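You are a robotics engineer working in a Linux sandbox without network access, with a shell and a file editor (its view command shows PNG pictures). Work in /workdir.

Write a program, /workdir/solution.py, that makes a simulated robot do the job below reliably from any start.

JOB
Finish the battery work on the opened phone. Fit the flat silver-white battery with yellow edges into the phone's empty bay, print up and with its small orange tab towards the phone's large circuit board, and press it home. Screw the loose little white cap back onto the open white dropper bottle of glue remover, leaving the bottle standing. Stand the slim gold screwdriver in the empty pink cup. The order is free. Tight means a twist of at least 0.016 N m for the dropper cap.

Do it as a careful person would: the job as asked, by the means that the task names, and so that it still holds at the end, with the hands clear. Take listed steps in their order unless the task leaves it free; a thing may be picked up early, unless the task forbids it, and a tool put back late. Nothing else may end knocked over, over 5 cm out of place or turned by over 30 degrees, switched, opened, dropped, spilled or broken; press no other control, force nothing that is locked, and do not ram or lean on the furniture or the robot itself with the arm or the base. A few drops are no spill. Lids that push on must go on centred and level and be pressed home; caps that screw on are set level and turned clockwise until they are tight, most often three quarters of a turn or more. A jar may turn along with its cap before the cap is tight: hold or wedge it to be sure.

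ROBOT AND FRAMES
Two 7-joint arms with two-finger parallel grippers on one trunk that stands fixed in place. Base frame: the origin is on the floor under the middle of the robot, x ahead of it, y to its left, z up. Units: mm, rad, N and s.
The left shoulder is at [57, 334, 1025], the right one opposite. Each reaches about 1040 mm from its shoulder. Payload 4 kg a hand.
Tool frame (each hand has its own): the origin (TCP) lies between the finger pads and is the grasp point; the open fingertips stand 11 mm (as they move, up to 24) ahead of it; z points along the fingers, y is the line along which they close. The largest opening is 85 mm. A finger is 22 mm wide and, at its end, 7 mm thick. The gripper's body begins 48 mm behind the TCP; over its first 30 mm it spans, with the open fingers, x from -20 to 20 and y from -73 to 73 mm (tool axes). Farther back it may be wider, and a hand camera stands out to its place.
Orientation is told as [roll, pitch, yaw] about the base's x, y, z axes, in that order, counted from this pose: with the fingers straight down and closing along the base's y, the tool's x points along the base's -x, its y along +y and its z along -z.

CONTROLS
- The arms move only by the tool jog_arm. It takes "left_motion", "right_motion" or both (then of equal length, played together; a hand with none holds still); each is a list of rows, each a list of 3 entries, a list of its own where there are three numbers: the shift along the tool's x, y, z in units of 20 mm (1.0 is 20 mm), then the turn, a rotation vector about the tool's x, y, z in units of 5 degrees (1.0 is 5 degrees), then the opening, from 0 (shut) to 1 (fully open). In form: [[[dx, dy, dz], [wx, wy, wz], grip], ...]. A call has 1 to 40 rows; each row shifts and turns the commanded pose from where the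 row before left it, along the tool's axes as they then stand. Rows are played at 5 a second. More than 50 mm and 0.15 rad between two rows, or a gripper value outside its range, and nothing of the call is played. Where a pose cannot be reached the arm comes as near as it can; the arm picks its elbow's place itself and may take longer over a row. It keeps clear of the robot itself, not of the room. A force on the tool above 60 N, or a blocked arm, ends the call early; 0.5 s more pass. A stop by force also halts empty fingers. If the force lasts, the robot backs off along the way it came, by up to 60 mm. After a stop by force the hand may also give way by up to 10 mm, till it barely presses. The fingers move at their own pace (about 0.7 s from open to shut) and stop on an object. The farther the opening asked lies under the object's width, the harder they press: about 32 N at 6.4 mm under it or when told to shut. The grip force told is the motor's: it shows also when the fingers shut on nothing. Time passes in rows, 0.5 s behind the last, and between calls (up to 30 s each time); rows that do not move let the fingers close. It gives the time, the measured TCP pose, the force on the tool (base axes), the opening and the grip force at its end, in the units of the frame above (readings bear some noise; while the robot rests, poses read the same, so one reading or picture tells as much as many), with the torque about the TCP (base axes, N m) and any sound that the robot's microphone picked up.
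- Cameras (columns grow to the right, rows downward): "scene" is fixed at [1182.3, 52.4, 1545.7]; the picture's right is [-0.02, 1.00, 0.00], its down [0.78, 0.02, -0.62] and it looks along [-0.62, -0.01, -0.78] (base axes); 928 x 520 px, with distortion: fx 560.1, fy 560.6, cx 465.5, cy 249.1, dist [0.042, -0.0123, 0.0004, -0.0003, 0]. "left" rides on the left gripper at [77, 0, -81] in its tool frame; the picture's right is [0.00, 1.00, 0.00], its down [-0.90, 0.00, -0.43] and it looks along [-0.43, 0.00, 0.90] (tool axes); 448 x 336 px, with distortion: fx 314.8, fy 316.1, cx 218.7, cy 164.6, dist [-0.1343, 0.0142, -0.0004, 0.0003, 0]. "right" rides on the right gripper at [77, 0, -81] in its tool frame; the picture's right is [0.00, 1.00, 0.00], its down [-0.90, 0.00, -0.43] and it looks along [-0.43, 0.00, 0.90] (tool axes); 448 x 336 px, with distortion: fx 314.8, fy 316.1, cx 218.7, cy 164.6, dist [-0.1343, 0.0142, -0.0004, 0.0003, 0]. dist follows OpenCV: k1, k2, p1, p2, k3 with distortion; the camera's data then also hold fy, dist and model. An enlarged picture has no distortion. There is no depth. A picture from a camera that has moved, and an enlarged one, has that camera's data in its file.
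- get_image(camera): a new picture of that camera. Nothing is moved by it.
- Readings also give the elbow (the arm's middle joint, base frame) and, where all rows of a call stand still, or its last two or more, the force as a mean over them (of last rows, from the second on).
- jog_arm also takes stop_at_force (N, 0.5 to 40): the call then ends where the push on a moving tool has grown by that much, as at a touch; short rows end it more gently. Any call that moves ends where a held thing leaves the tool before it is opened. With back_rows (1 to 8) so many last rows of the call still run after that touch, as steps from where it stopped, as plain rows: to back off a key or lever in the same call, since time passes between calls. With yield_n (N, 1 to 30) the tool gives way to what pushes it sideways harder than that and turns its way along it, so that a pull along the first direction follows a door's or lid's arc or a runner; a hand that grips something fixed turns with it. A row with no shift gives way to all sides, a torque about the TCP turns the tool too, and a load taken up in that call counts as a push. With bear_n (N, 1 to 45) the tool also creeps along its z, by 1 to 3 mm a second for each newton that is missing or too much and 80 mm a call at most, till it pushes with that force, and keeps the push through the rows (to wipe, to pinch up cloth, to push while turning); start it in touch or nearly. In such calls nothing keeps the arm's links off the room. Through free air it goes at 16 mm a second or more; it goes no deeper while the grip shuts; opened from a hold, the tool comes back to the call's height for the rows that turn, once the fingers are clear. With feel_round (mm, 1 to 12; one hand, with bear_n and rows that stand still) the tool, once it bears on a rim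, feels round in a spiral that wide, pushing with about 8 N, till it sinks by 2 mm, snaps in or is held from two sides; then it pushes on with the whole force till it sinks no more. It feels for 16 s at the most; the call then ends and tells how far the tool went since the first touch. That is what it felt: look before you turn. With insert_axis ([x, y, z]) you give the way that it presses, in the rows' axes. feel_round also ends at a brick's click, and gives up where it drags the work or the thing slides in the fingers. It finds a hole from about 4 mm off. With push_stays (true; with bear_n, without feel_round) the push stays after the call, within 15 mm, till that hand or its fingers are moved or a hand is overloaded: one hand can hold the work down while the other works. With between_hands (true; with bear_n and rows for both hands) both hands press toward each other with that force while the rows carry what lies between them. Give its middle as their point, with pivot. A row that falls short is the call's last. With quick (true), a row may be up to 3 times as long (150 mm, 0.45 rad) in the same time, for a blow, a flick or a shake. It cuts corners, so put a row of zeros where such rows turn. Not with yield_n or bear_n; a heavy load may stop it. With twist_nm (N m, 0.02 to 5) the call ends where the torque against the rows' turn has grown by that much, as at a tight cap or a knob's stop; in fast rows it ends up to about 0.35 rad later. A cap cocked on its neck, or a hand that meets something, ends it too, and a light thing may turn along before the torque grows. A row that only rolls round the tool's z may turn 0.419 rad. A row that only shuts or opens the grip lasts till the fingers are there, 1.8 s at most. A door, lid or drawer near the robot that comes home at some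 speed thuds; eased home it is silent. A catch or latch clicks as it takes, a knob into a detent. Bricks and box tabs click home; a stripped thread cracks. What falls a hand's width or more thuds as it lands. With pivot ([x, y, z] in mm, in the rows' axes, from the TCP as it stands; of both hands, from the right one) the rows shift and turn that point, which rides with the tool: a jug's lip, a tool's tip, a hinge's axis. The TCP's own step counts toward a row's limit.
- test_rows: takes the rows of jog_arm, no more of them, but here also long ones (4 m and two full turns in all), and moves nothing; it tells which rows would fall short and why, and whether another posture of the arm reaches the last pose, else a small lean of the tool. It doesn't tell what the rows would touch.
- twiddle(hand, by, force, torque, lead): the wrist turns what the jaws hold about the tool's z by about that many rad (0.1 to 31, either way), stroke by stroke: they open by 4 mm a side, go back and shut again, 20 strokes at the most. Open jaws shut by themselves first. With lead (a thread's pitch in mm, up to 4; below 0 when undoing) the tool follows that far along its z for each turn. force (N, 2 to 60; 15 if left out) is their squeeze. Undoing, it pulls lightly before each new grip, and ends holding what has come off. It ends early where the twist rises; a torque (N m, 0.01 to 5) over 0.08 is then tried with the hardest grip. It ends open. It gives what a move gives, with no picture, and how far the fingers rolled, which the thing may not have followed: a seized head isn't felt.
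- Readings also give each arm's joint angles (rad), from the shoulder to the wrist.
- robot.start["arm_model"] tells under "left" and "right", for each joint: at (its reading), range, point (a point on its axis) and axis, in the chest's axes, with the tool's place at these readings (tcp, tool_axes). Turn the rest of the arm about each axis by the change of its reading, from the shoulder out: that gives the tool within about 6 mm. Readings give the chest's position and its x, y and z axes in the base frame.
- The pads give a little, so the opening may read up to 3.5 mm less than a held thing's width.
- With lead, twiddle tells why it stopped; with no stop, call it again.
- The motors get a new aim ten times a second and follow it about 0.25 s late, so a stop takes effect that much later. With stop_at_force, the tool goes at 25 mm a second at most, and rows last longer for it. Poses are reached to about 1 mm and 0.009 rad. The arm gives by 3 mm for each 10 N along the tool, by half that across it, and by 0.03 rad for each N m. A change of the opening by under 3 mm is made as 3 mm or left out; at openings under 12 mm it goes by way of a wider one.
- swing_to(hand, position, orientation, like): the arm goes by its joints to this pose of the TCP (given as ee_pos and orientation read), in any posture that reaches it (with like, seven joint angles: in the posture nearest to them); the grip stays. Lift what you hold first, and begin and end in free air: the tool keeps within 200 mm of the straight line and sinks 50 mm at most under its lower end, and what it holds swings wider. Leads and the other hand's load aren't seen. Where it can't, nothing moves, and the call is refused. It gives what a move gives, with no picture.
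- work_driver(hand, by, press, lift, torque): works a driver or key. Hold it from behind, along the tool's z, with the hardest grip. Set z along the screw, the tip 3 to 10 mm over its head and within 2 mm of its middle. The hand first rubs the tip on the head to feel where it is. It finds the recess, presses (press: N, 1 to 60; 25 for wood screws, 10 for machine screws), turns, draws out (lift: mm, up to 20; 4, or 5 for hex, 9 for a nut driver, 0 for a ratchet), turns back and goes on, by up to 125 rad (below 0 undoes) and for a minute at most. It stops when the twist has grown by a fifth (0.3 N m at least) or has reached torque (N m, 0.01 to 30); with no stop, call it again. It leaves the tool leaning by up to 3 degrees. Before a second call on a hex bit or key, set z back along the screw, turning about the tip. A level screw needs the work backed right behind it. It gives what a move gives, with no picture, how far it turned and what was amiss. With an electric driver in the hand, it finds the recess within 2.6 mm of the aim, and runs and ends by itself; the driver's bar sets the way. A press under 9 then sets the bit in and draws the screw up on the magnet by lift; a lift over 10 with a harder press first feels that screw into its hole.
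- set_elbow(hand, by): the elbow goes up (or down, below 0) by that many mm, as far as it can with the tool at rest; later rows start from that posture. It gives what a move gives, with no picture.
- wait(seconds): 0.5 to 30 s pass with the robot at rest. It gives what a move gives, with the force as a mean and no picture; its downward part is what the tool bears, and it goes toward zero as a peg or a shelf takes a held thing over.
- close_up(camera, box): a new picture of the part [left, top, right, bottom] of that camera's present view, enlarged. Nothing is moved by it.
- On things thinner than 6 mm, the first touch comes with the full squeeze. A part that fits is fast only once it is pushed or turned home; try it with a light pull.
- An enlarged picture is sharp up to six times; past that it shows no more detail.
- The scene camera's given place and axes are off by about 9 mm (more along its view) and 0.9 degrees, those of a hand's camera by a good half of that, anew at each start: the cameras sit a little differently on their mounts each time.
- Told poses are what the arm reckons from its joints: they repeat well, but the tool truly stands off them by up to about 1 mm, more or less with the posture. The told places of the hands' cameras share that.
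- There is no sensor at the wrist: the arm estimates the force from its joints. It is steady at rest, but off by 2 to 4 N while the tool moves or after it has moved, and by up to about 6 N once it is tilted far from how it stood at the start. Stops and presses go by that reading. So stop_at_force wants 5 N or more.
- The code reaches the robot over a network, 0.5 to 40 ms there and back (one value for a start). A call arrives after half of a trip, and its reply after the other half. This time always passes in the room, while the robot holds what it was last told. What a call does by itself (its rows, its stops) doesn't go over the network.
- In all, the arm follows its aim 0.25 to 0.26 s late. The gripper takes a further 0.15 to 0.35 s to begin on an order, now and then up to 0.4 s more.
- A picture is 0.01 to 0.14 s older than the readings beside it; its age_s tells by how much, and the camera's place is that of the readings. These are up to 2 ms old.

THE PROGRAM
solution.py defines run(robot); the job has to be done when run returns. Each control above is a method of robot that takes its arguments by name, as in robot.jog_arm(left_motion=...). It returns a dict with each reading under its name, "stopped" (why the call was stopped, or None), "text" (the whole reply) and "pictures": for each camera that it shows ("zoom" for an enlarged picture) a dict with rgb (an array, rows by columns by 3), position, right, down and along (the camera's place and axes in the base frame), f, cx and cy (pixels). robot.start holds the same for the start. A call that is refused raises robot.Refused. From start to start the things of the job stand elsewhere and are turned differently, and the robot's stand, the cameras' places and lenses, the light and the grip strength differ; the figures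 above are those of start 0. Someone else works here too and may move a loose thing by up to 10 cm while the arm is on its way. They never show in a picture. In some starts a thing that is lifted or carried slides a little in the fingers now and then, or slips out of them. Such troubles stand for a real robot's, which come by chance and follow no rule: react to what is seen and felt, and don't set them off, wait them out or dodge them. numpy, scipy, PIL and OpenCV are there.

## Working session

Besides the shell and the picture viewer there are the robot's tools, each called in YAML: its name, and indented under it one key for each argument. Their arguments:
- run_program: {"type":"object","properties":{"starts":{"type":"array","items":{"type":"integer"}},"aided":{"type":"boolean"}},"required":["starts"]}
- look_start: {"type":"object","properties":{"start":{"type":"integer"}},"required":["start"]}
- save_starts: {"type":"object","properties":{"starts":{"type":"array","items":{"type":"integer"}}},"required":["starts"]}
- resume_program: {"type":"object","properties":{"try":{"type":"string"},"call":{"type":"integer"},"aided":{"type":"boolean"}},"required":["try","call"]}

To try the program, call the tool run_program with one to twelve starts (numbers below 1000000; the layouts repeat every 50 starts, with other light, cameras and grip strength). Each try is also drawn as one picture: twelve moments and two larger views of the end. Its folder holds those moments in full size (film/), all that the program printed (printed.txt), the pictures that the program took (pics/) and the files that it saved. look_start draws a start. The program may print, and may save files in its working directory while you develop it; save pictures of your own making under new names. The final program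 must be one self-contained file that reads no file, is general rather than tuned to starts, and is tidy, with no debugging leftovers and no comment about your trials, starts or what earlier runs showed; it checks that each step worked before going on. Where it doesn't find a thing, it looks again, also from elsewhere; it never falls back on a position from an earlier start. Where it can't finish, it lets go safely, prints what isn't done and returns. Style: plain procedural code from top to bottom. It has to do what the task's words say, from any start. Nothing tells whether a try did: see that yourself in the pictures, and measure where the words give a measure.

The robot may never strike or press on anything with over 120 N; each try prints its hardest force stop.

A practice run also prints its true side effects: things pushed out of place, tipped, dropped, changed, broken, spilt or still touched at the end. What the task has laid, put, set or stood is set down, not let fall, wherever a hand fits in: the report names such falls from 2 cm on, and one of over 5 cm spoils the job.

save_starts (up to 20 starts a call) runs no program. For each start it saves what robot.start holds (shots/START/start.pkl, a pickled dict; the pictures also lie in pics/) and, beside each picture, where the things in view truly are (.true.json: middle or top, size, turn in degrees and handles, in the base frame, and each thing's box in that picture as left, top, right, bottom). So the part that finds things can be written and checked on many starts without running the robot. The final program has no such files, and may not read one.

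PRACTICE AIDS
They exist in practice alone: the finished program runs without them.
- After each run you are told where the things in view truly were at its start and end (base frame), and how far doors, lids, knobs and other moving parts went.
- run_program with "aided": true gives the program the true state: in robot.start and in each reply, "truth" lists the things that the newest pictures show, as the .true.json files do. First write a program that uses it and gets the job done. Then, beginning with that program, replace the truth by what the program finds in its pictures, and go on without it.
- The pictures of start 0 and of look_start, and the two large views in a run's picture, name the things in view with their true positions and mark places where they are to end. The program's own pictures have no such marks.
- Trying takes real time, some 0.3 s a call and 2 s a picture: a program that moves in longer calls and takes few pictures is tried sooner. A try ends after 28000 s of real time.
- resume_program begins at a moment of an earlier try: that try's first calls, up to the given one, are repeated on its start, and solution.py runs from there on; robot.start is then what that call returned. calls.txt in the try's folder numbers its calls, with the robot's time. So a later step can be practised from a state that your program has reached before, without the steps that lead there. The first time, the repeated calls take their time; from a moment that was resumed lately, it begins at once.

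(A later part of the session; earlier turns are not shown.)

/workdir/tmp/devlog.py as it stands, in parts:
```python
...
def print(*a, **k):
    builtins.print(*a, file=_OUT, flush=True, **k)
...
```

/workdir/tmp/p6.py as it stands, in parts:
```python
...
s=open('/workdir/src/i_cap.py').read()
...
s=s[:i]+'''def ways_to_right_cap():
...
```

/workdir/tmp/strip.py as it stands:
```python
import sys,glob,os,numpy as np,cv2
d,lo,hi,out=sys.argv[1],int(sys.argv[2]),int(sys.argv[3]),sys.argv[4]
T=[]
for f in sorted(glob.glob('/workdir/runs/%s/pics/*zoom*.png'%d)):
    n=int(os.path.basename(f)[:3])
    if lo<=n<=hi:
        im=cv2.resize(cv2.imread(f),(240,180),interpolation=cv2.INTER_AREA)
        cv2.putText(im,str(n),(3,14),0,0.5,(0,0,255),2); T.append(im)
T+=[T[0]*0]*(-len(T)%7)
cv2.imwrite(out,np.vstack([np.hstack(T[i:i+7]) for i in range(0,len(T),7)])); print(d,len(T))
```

View /workdir/tmp/v42.png

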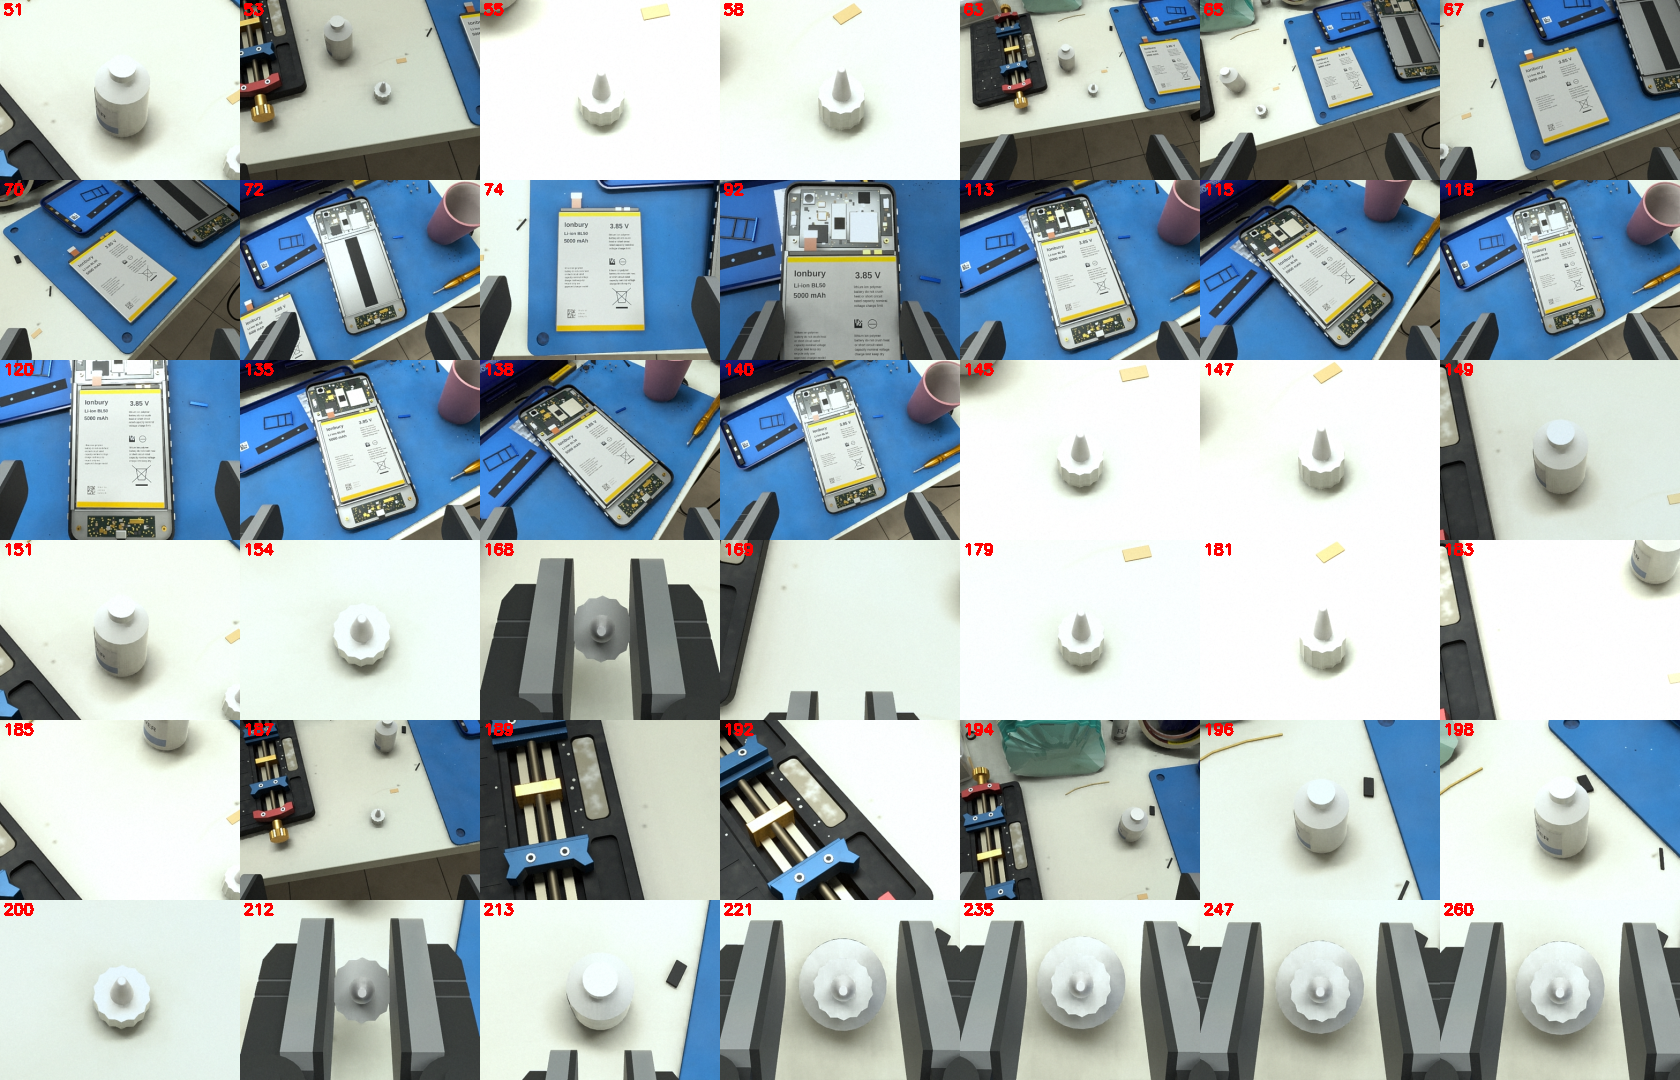

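View /workdir/tmp/v46.png

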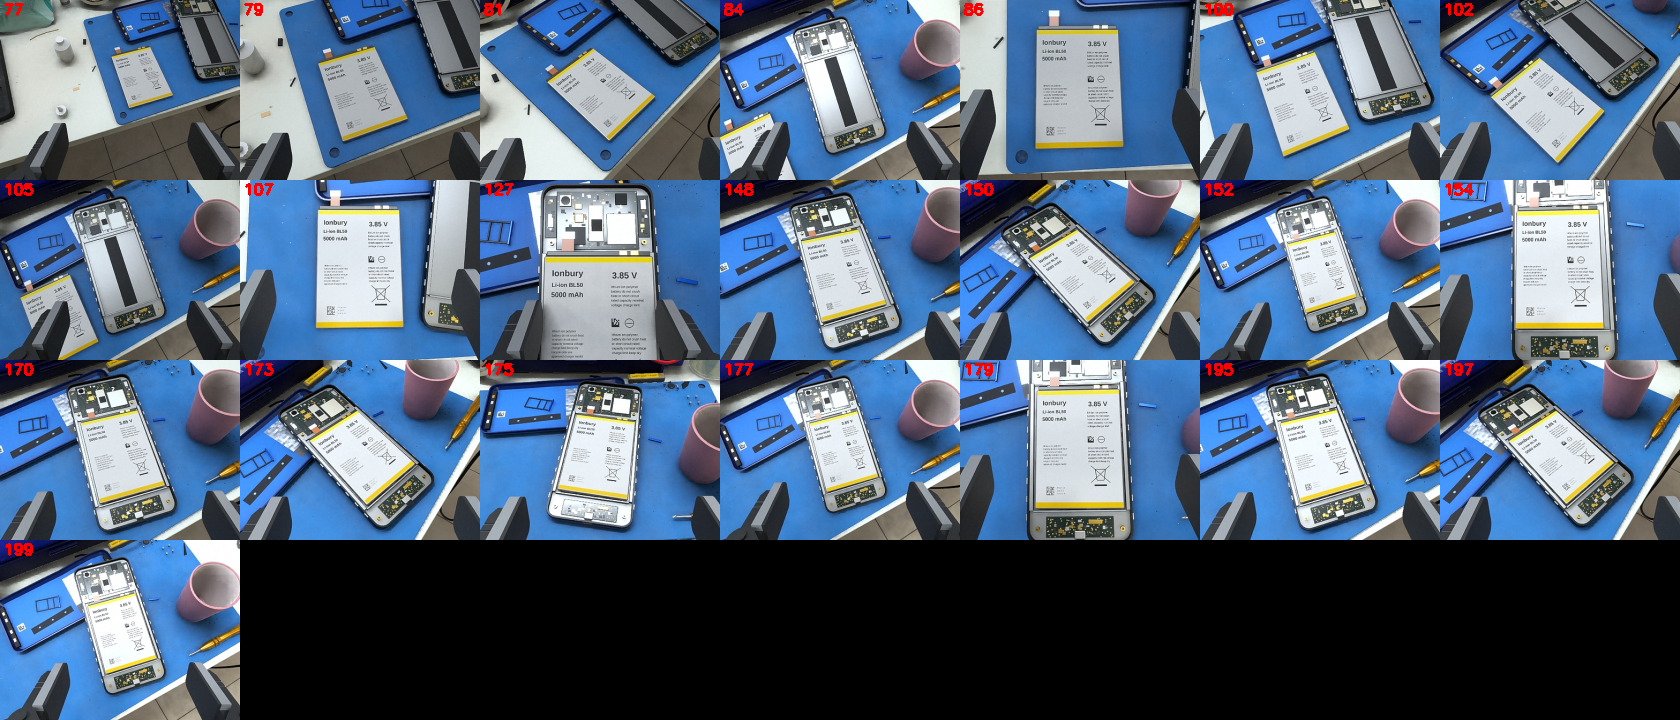

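```bash
cd /workdir && python - <<'E'
# picture-by-picture: number of arm moves between consecutive close-ups; a pick or press shows as a long gap
import glob
for d in sorted(glob.glob('/workdir/runs/05[67]_*')):
    L=[l.split() for l in open(d+'/calls.txt')]
    out=[];n=0
    for l in L:
        if l[3]=='close_up':
            if n>=6: out.append('%d@%s'%(n,l[1].split('.')[0]))
            n=0
        elif l[3]=='jog_arm': n+=1
    print(d[-7:],len(out),' '.join(out))
E
python tmp/strip.py 057_start47 60 166 tmp/a.png; python tmp/strip.py 057_start49 60 190 tmp/b.png; python -c "
import cv2,numpy as np
a,b=cv2.imread('/workdir/tmp/a.png'),cv2.imread('/workdir/tmp/b.png')
cv2.imwrite('/workdir/tmp/v.png',np.vstack([a,a[:12]*0+255,b]))"
```

```text
start78 18 9@33 17@107 15@128 7@152 13@189 7@205 11@222 6@234 6@247 7@261 8@276 8@291 11@312 6@332 7@347 9@369 11@426 7@459
start80 18 9@32 8@97 15@116 9@142 9@177 6@191 10@207 8@221 6@233 8@248 11@265 6@279 10@299 11@323 10@340 13@362 10@415 8@446
start81 18 9@31 10@100 16@121 13@150 13@197 7@212 6@224 8@238 11@255 8@270 11@287 8@303 10@322 6@342 9@359 12@384 6@435 7@462
start83 19 9@32 15@107 12@131 15@151 10@196 17@238 7@254 6@266 10@283 11@300 11@318 11@336 11@355 11@376 11@401 6@415 13@438 11@493 7@520
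start85 19 9@33 9@98 17@120 12@146 9@192 16@235 6@249 8@263 6@275 9@290 7@304 11@322 7@336 8@354 6@373 7@388 12@411 11@465 7@485
start86 19 9@31 7@92 8@116 14@135 8@178 18@222 6@237 6@249 9@264 6@277 6@290 6@303 11@321 13@344 7@365 6@379 13@404 8@455 7@482
start88 18 9@33 15@105 17@129 9@156 14@203 7@219 6@231 7@245 8@259 6@272 6@285 6@299 10@319 11@344 9@360 9@380 6@431 7@459
start89 21 9@33 10@103 12@129 12@172 18@204 17@227 12@272 12@310 11@329 8@343 7@357 11@374 8@389 11@407 6@421 8@439 6@458 12@478 11@498 7@548 7@568
start40 18 9@33 19@114 8@138 10@179 9@202 8@219 7@232 10@248 6@260 7@274 11@292 6@306 8@324 10@349 7@363 9@385 8@439 7@470
start41 18 9@32 8@99 12@117 10@143 12@183 6@198 11@217 11@234 7@248 6@261 6@275 11@293 8@312 9@334 12@354 9@374 11@429 7@460
start42 20 9@31 13@100 17@122 12@148 12@186 7@201 10@234 6@249 11@265 10@281 11@298 9@313 11@331 7@345 13@367 6@387 6@400 10@420 11@474 7@503
start43 18 9@31 10@110 13@128 12@156 12@201 6@216 9@231 6@244 11@262 11@280 6@293 11@313 13@336 7@357 7@372 13@394 6@443 7@471
start44 18 9@32 16@105 17@127 13@157 17@206 7@221 6@234 8@249 6@262 6@275 6@288 11@306 12@328 6@347 11@366 8@387 10@442 7@471
start45 18 9@32 15@108 15@128 13@157 12@204 7@220 11@237 6@249 8@264 11@281 8@297 7@311 8@329 6@349 9@366 13@391 6@444 7@464
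start46 20 9@32 10@110 16@140 17@162 13@189 13@221 9@255 6@271 6@283 10@299 11@316 6@330 11@347 11@366 8@384 11@408 9@425 12@447 6@498 7@527
start47 19 9@33 12@104 17@125 13@152 10@198 10@236 6@250 11@267 6@279 6@292 8@307 6@320 11@339 8@357 11@381 6@395 12@420 7@471 7@491
start48 18 9@31 14@105 14@133 13@162 14@213 11@232 8@246 10@262 8@277 6@290 7@304 11@322 8@340 6@359 7@374 11@395 7@446 7@475
start49 18 9@31 12@113 17@134 10@160 15@200 7@216 11@233 11@250 10@267 9@282 11@300 8@315 8@334 10@357 9@374 8@393 11@449 7@477
057_start47 21
057_start49 28
```

View /workdir/tmp/v.png

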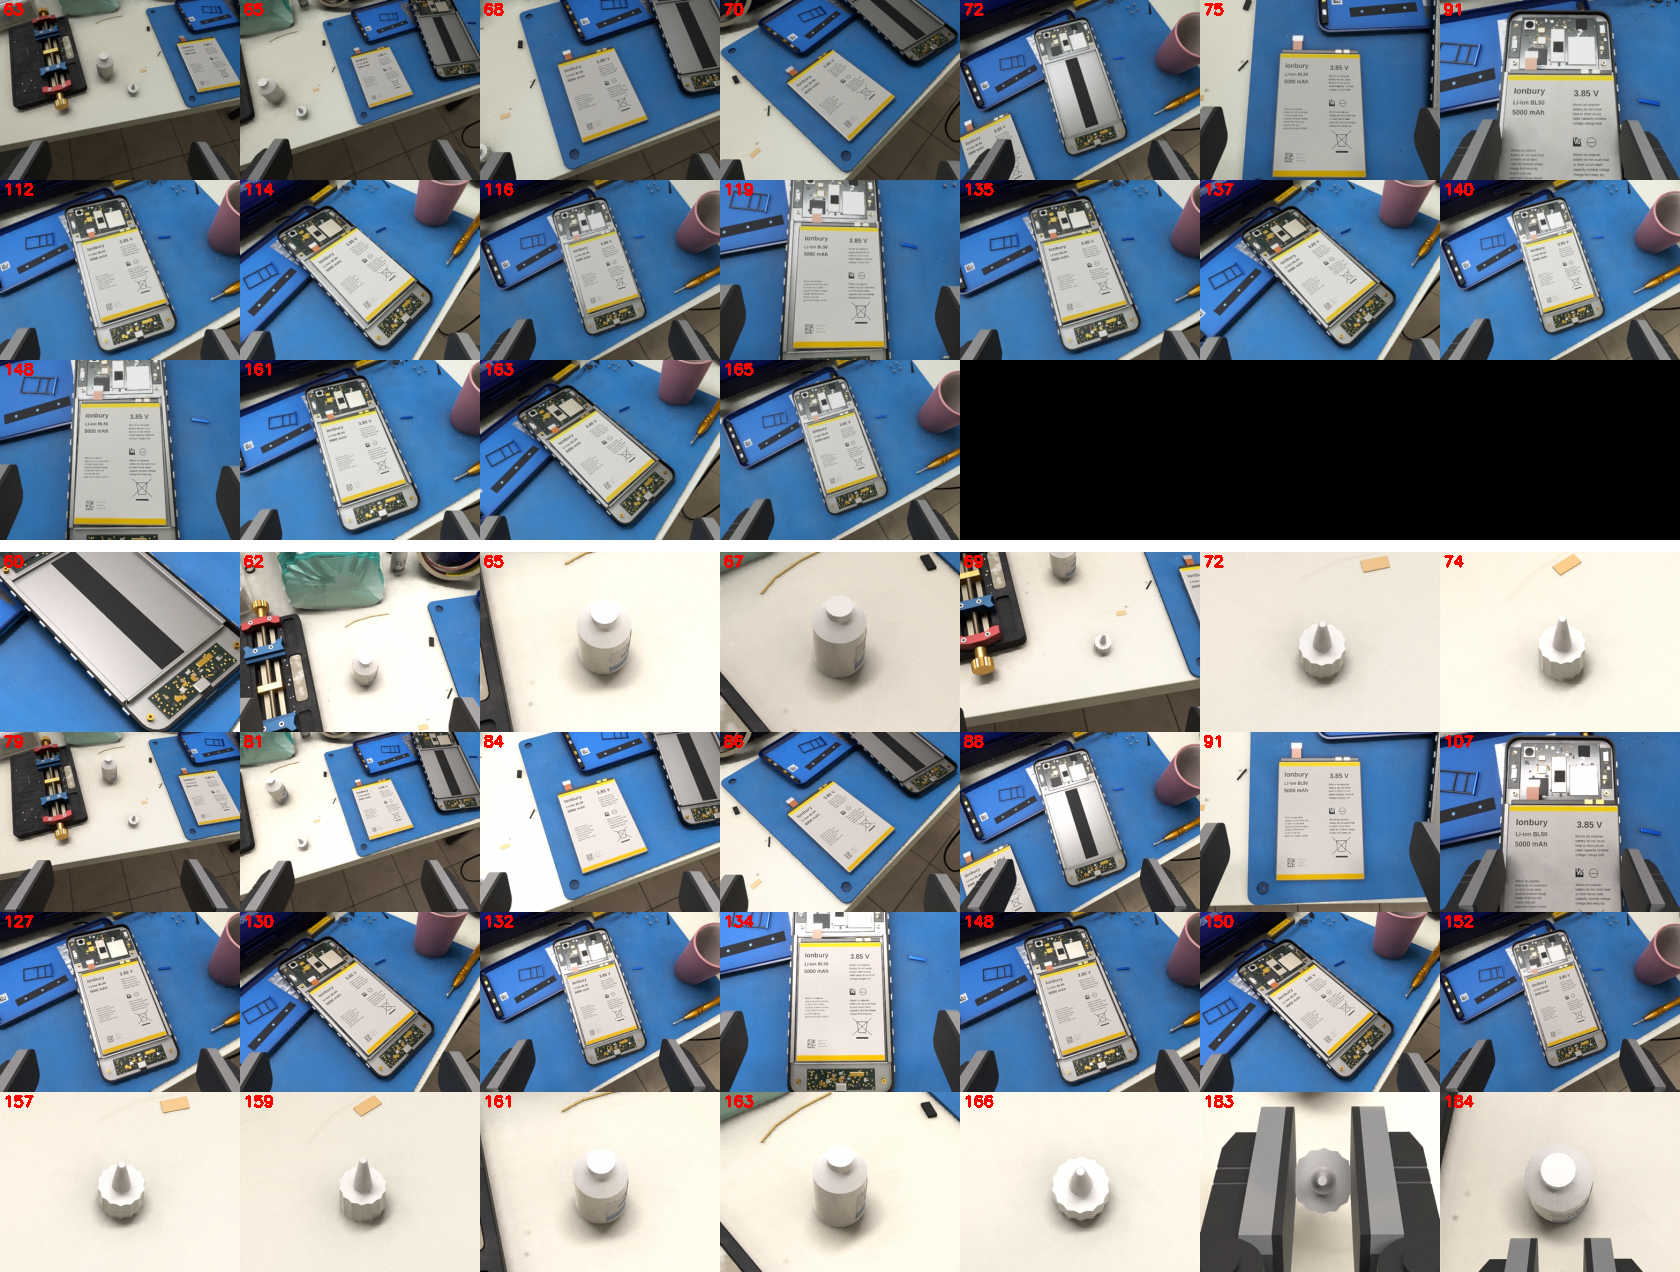

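```bash
cd /workdir && python tmp/strip.py 056_start83 68 125 tmp/a.png; python tmp/strip.py 056_start85 68 160 tmp/b.png;  python tmp/strip.py 056_start86 60 125 tmp/c.png; python tmp/strip.py 056_start89 68 200 tmp/d.png; python -c "
import cv2,numpy as np
I=[cv2.imread('/workdir/tmp/%s.png'%k) for k in 'abcd']
v=np.vstack([x for a in I for x in (a,a[:14]*0+255)])
cv2.imwrite('/workdir/tmp/v.png',cv2.resize(v,None,fx=0.8,fy=0.8,interpolation=cv2.INTER_AREA))"; cmp solution.py runs/057_start49/solution.py && echo unchanged
```

```text
056_start83 14
056_start85 21
056_start86 14
056_start89 21
unchanged
```

View /workdir/tmp/v.png

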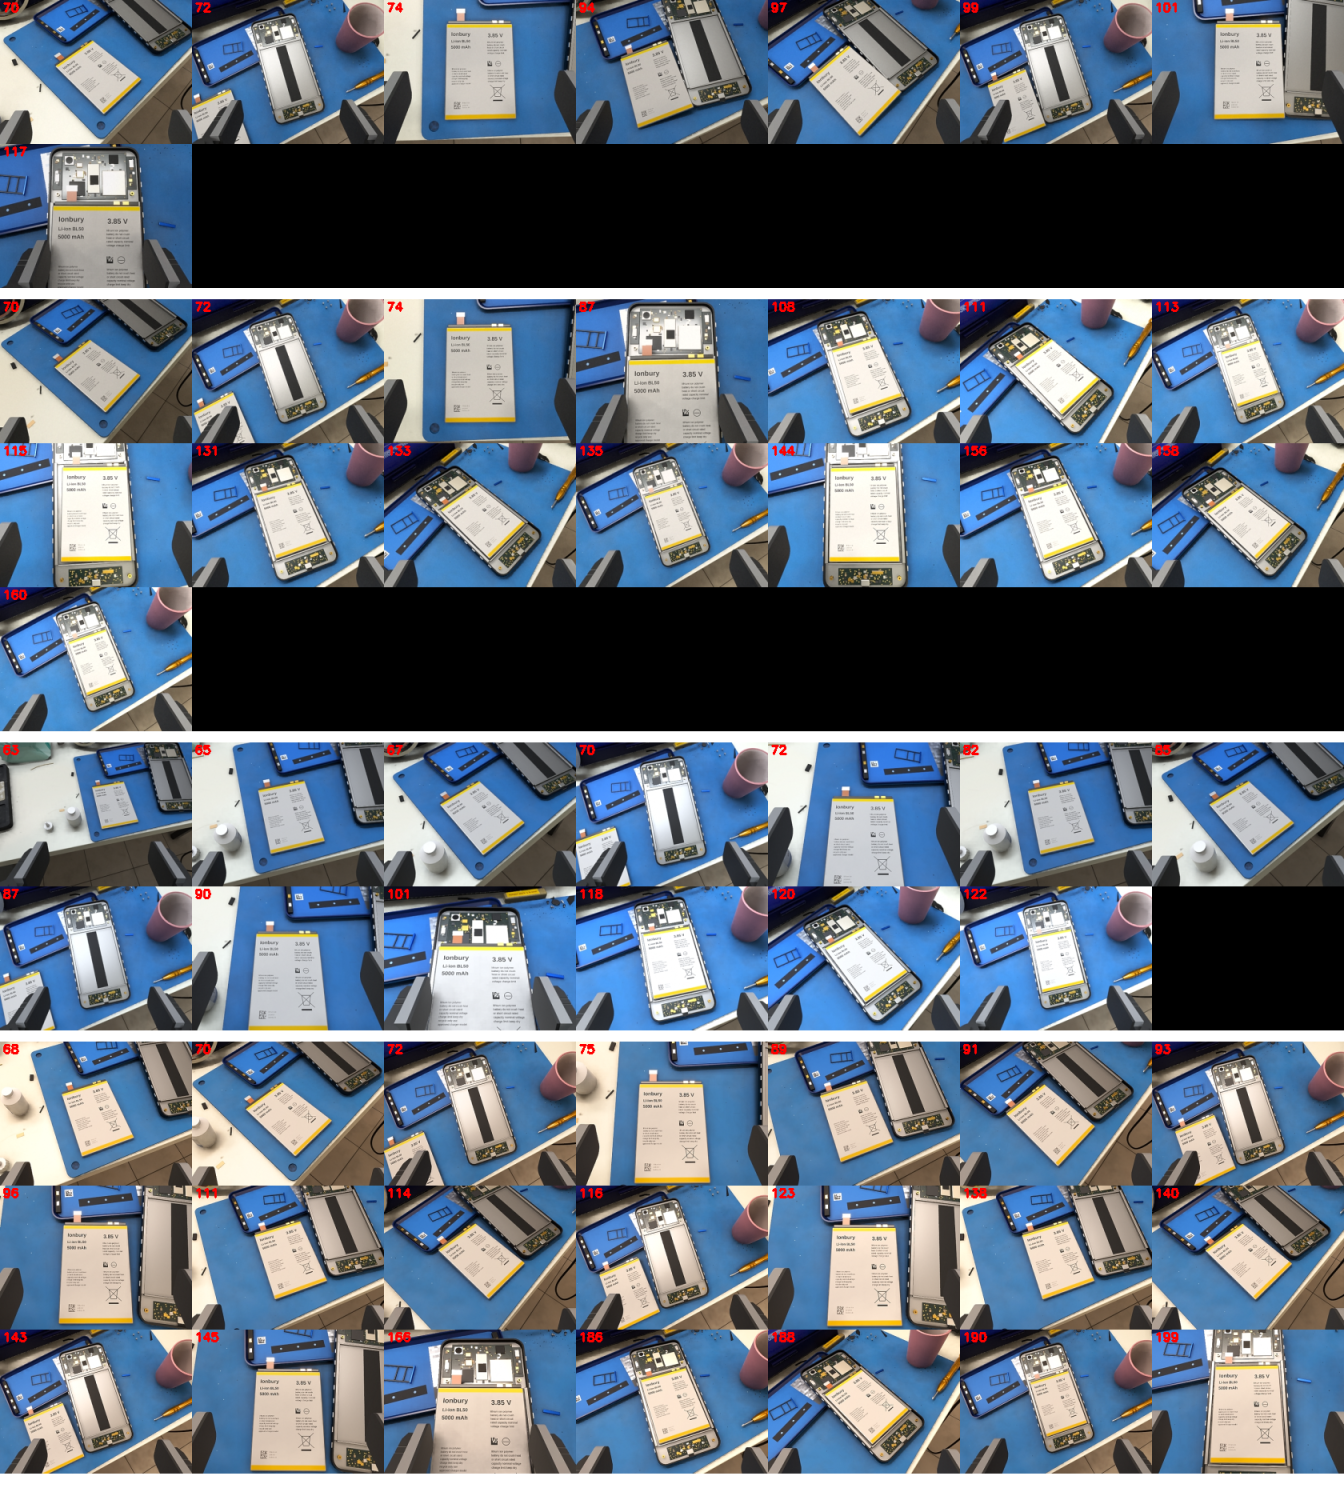

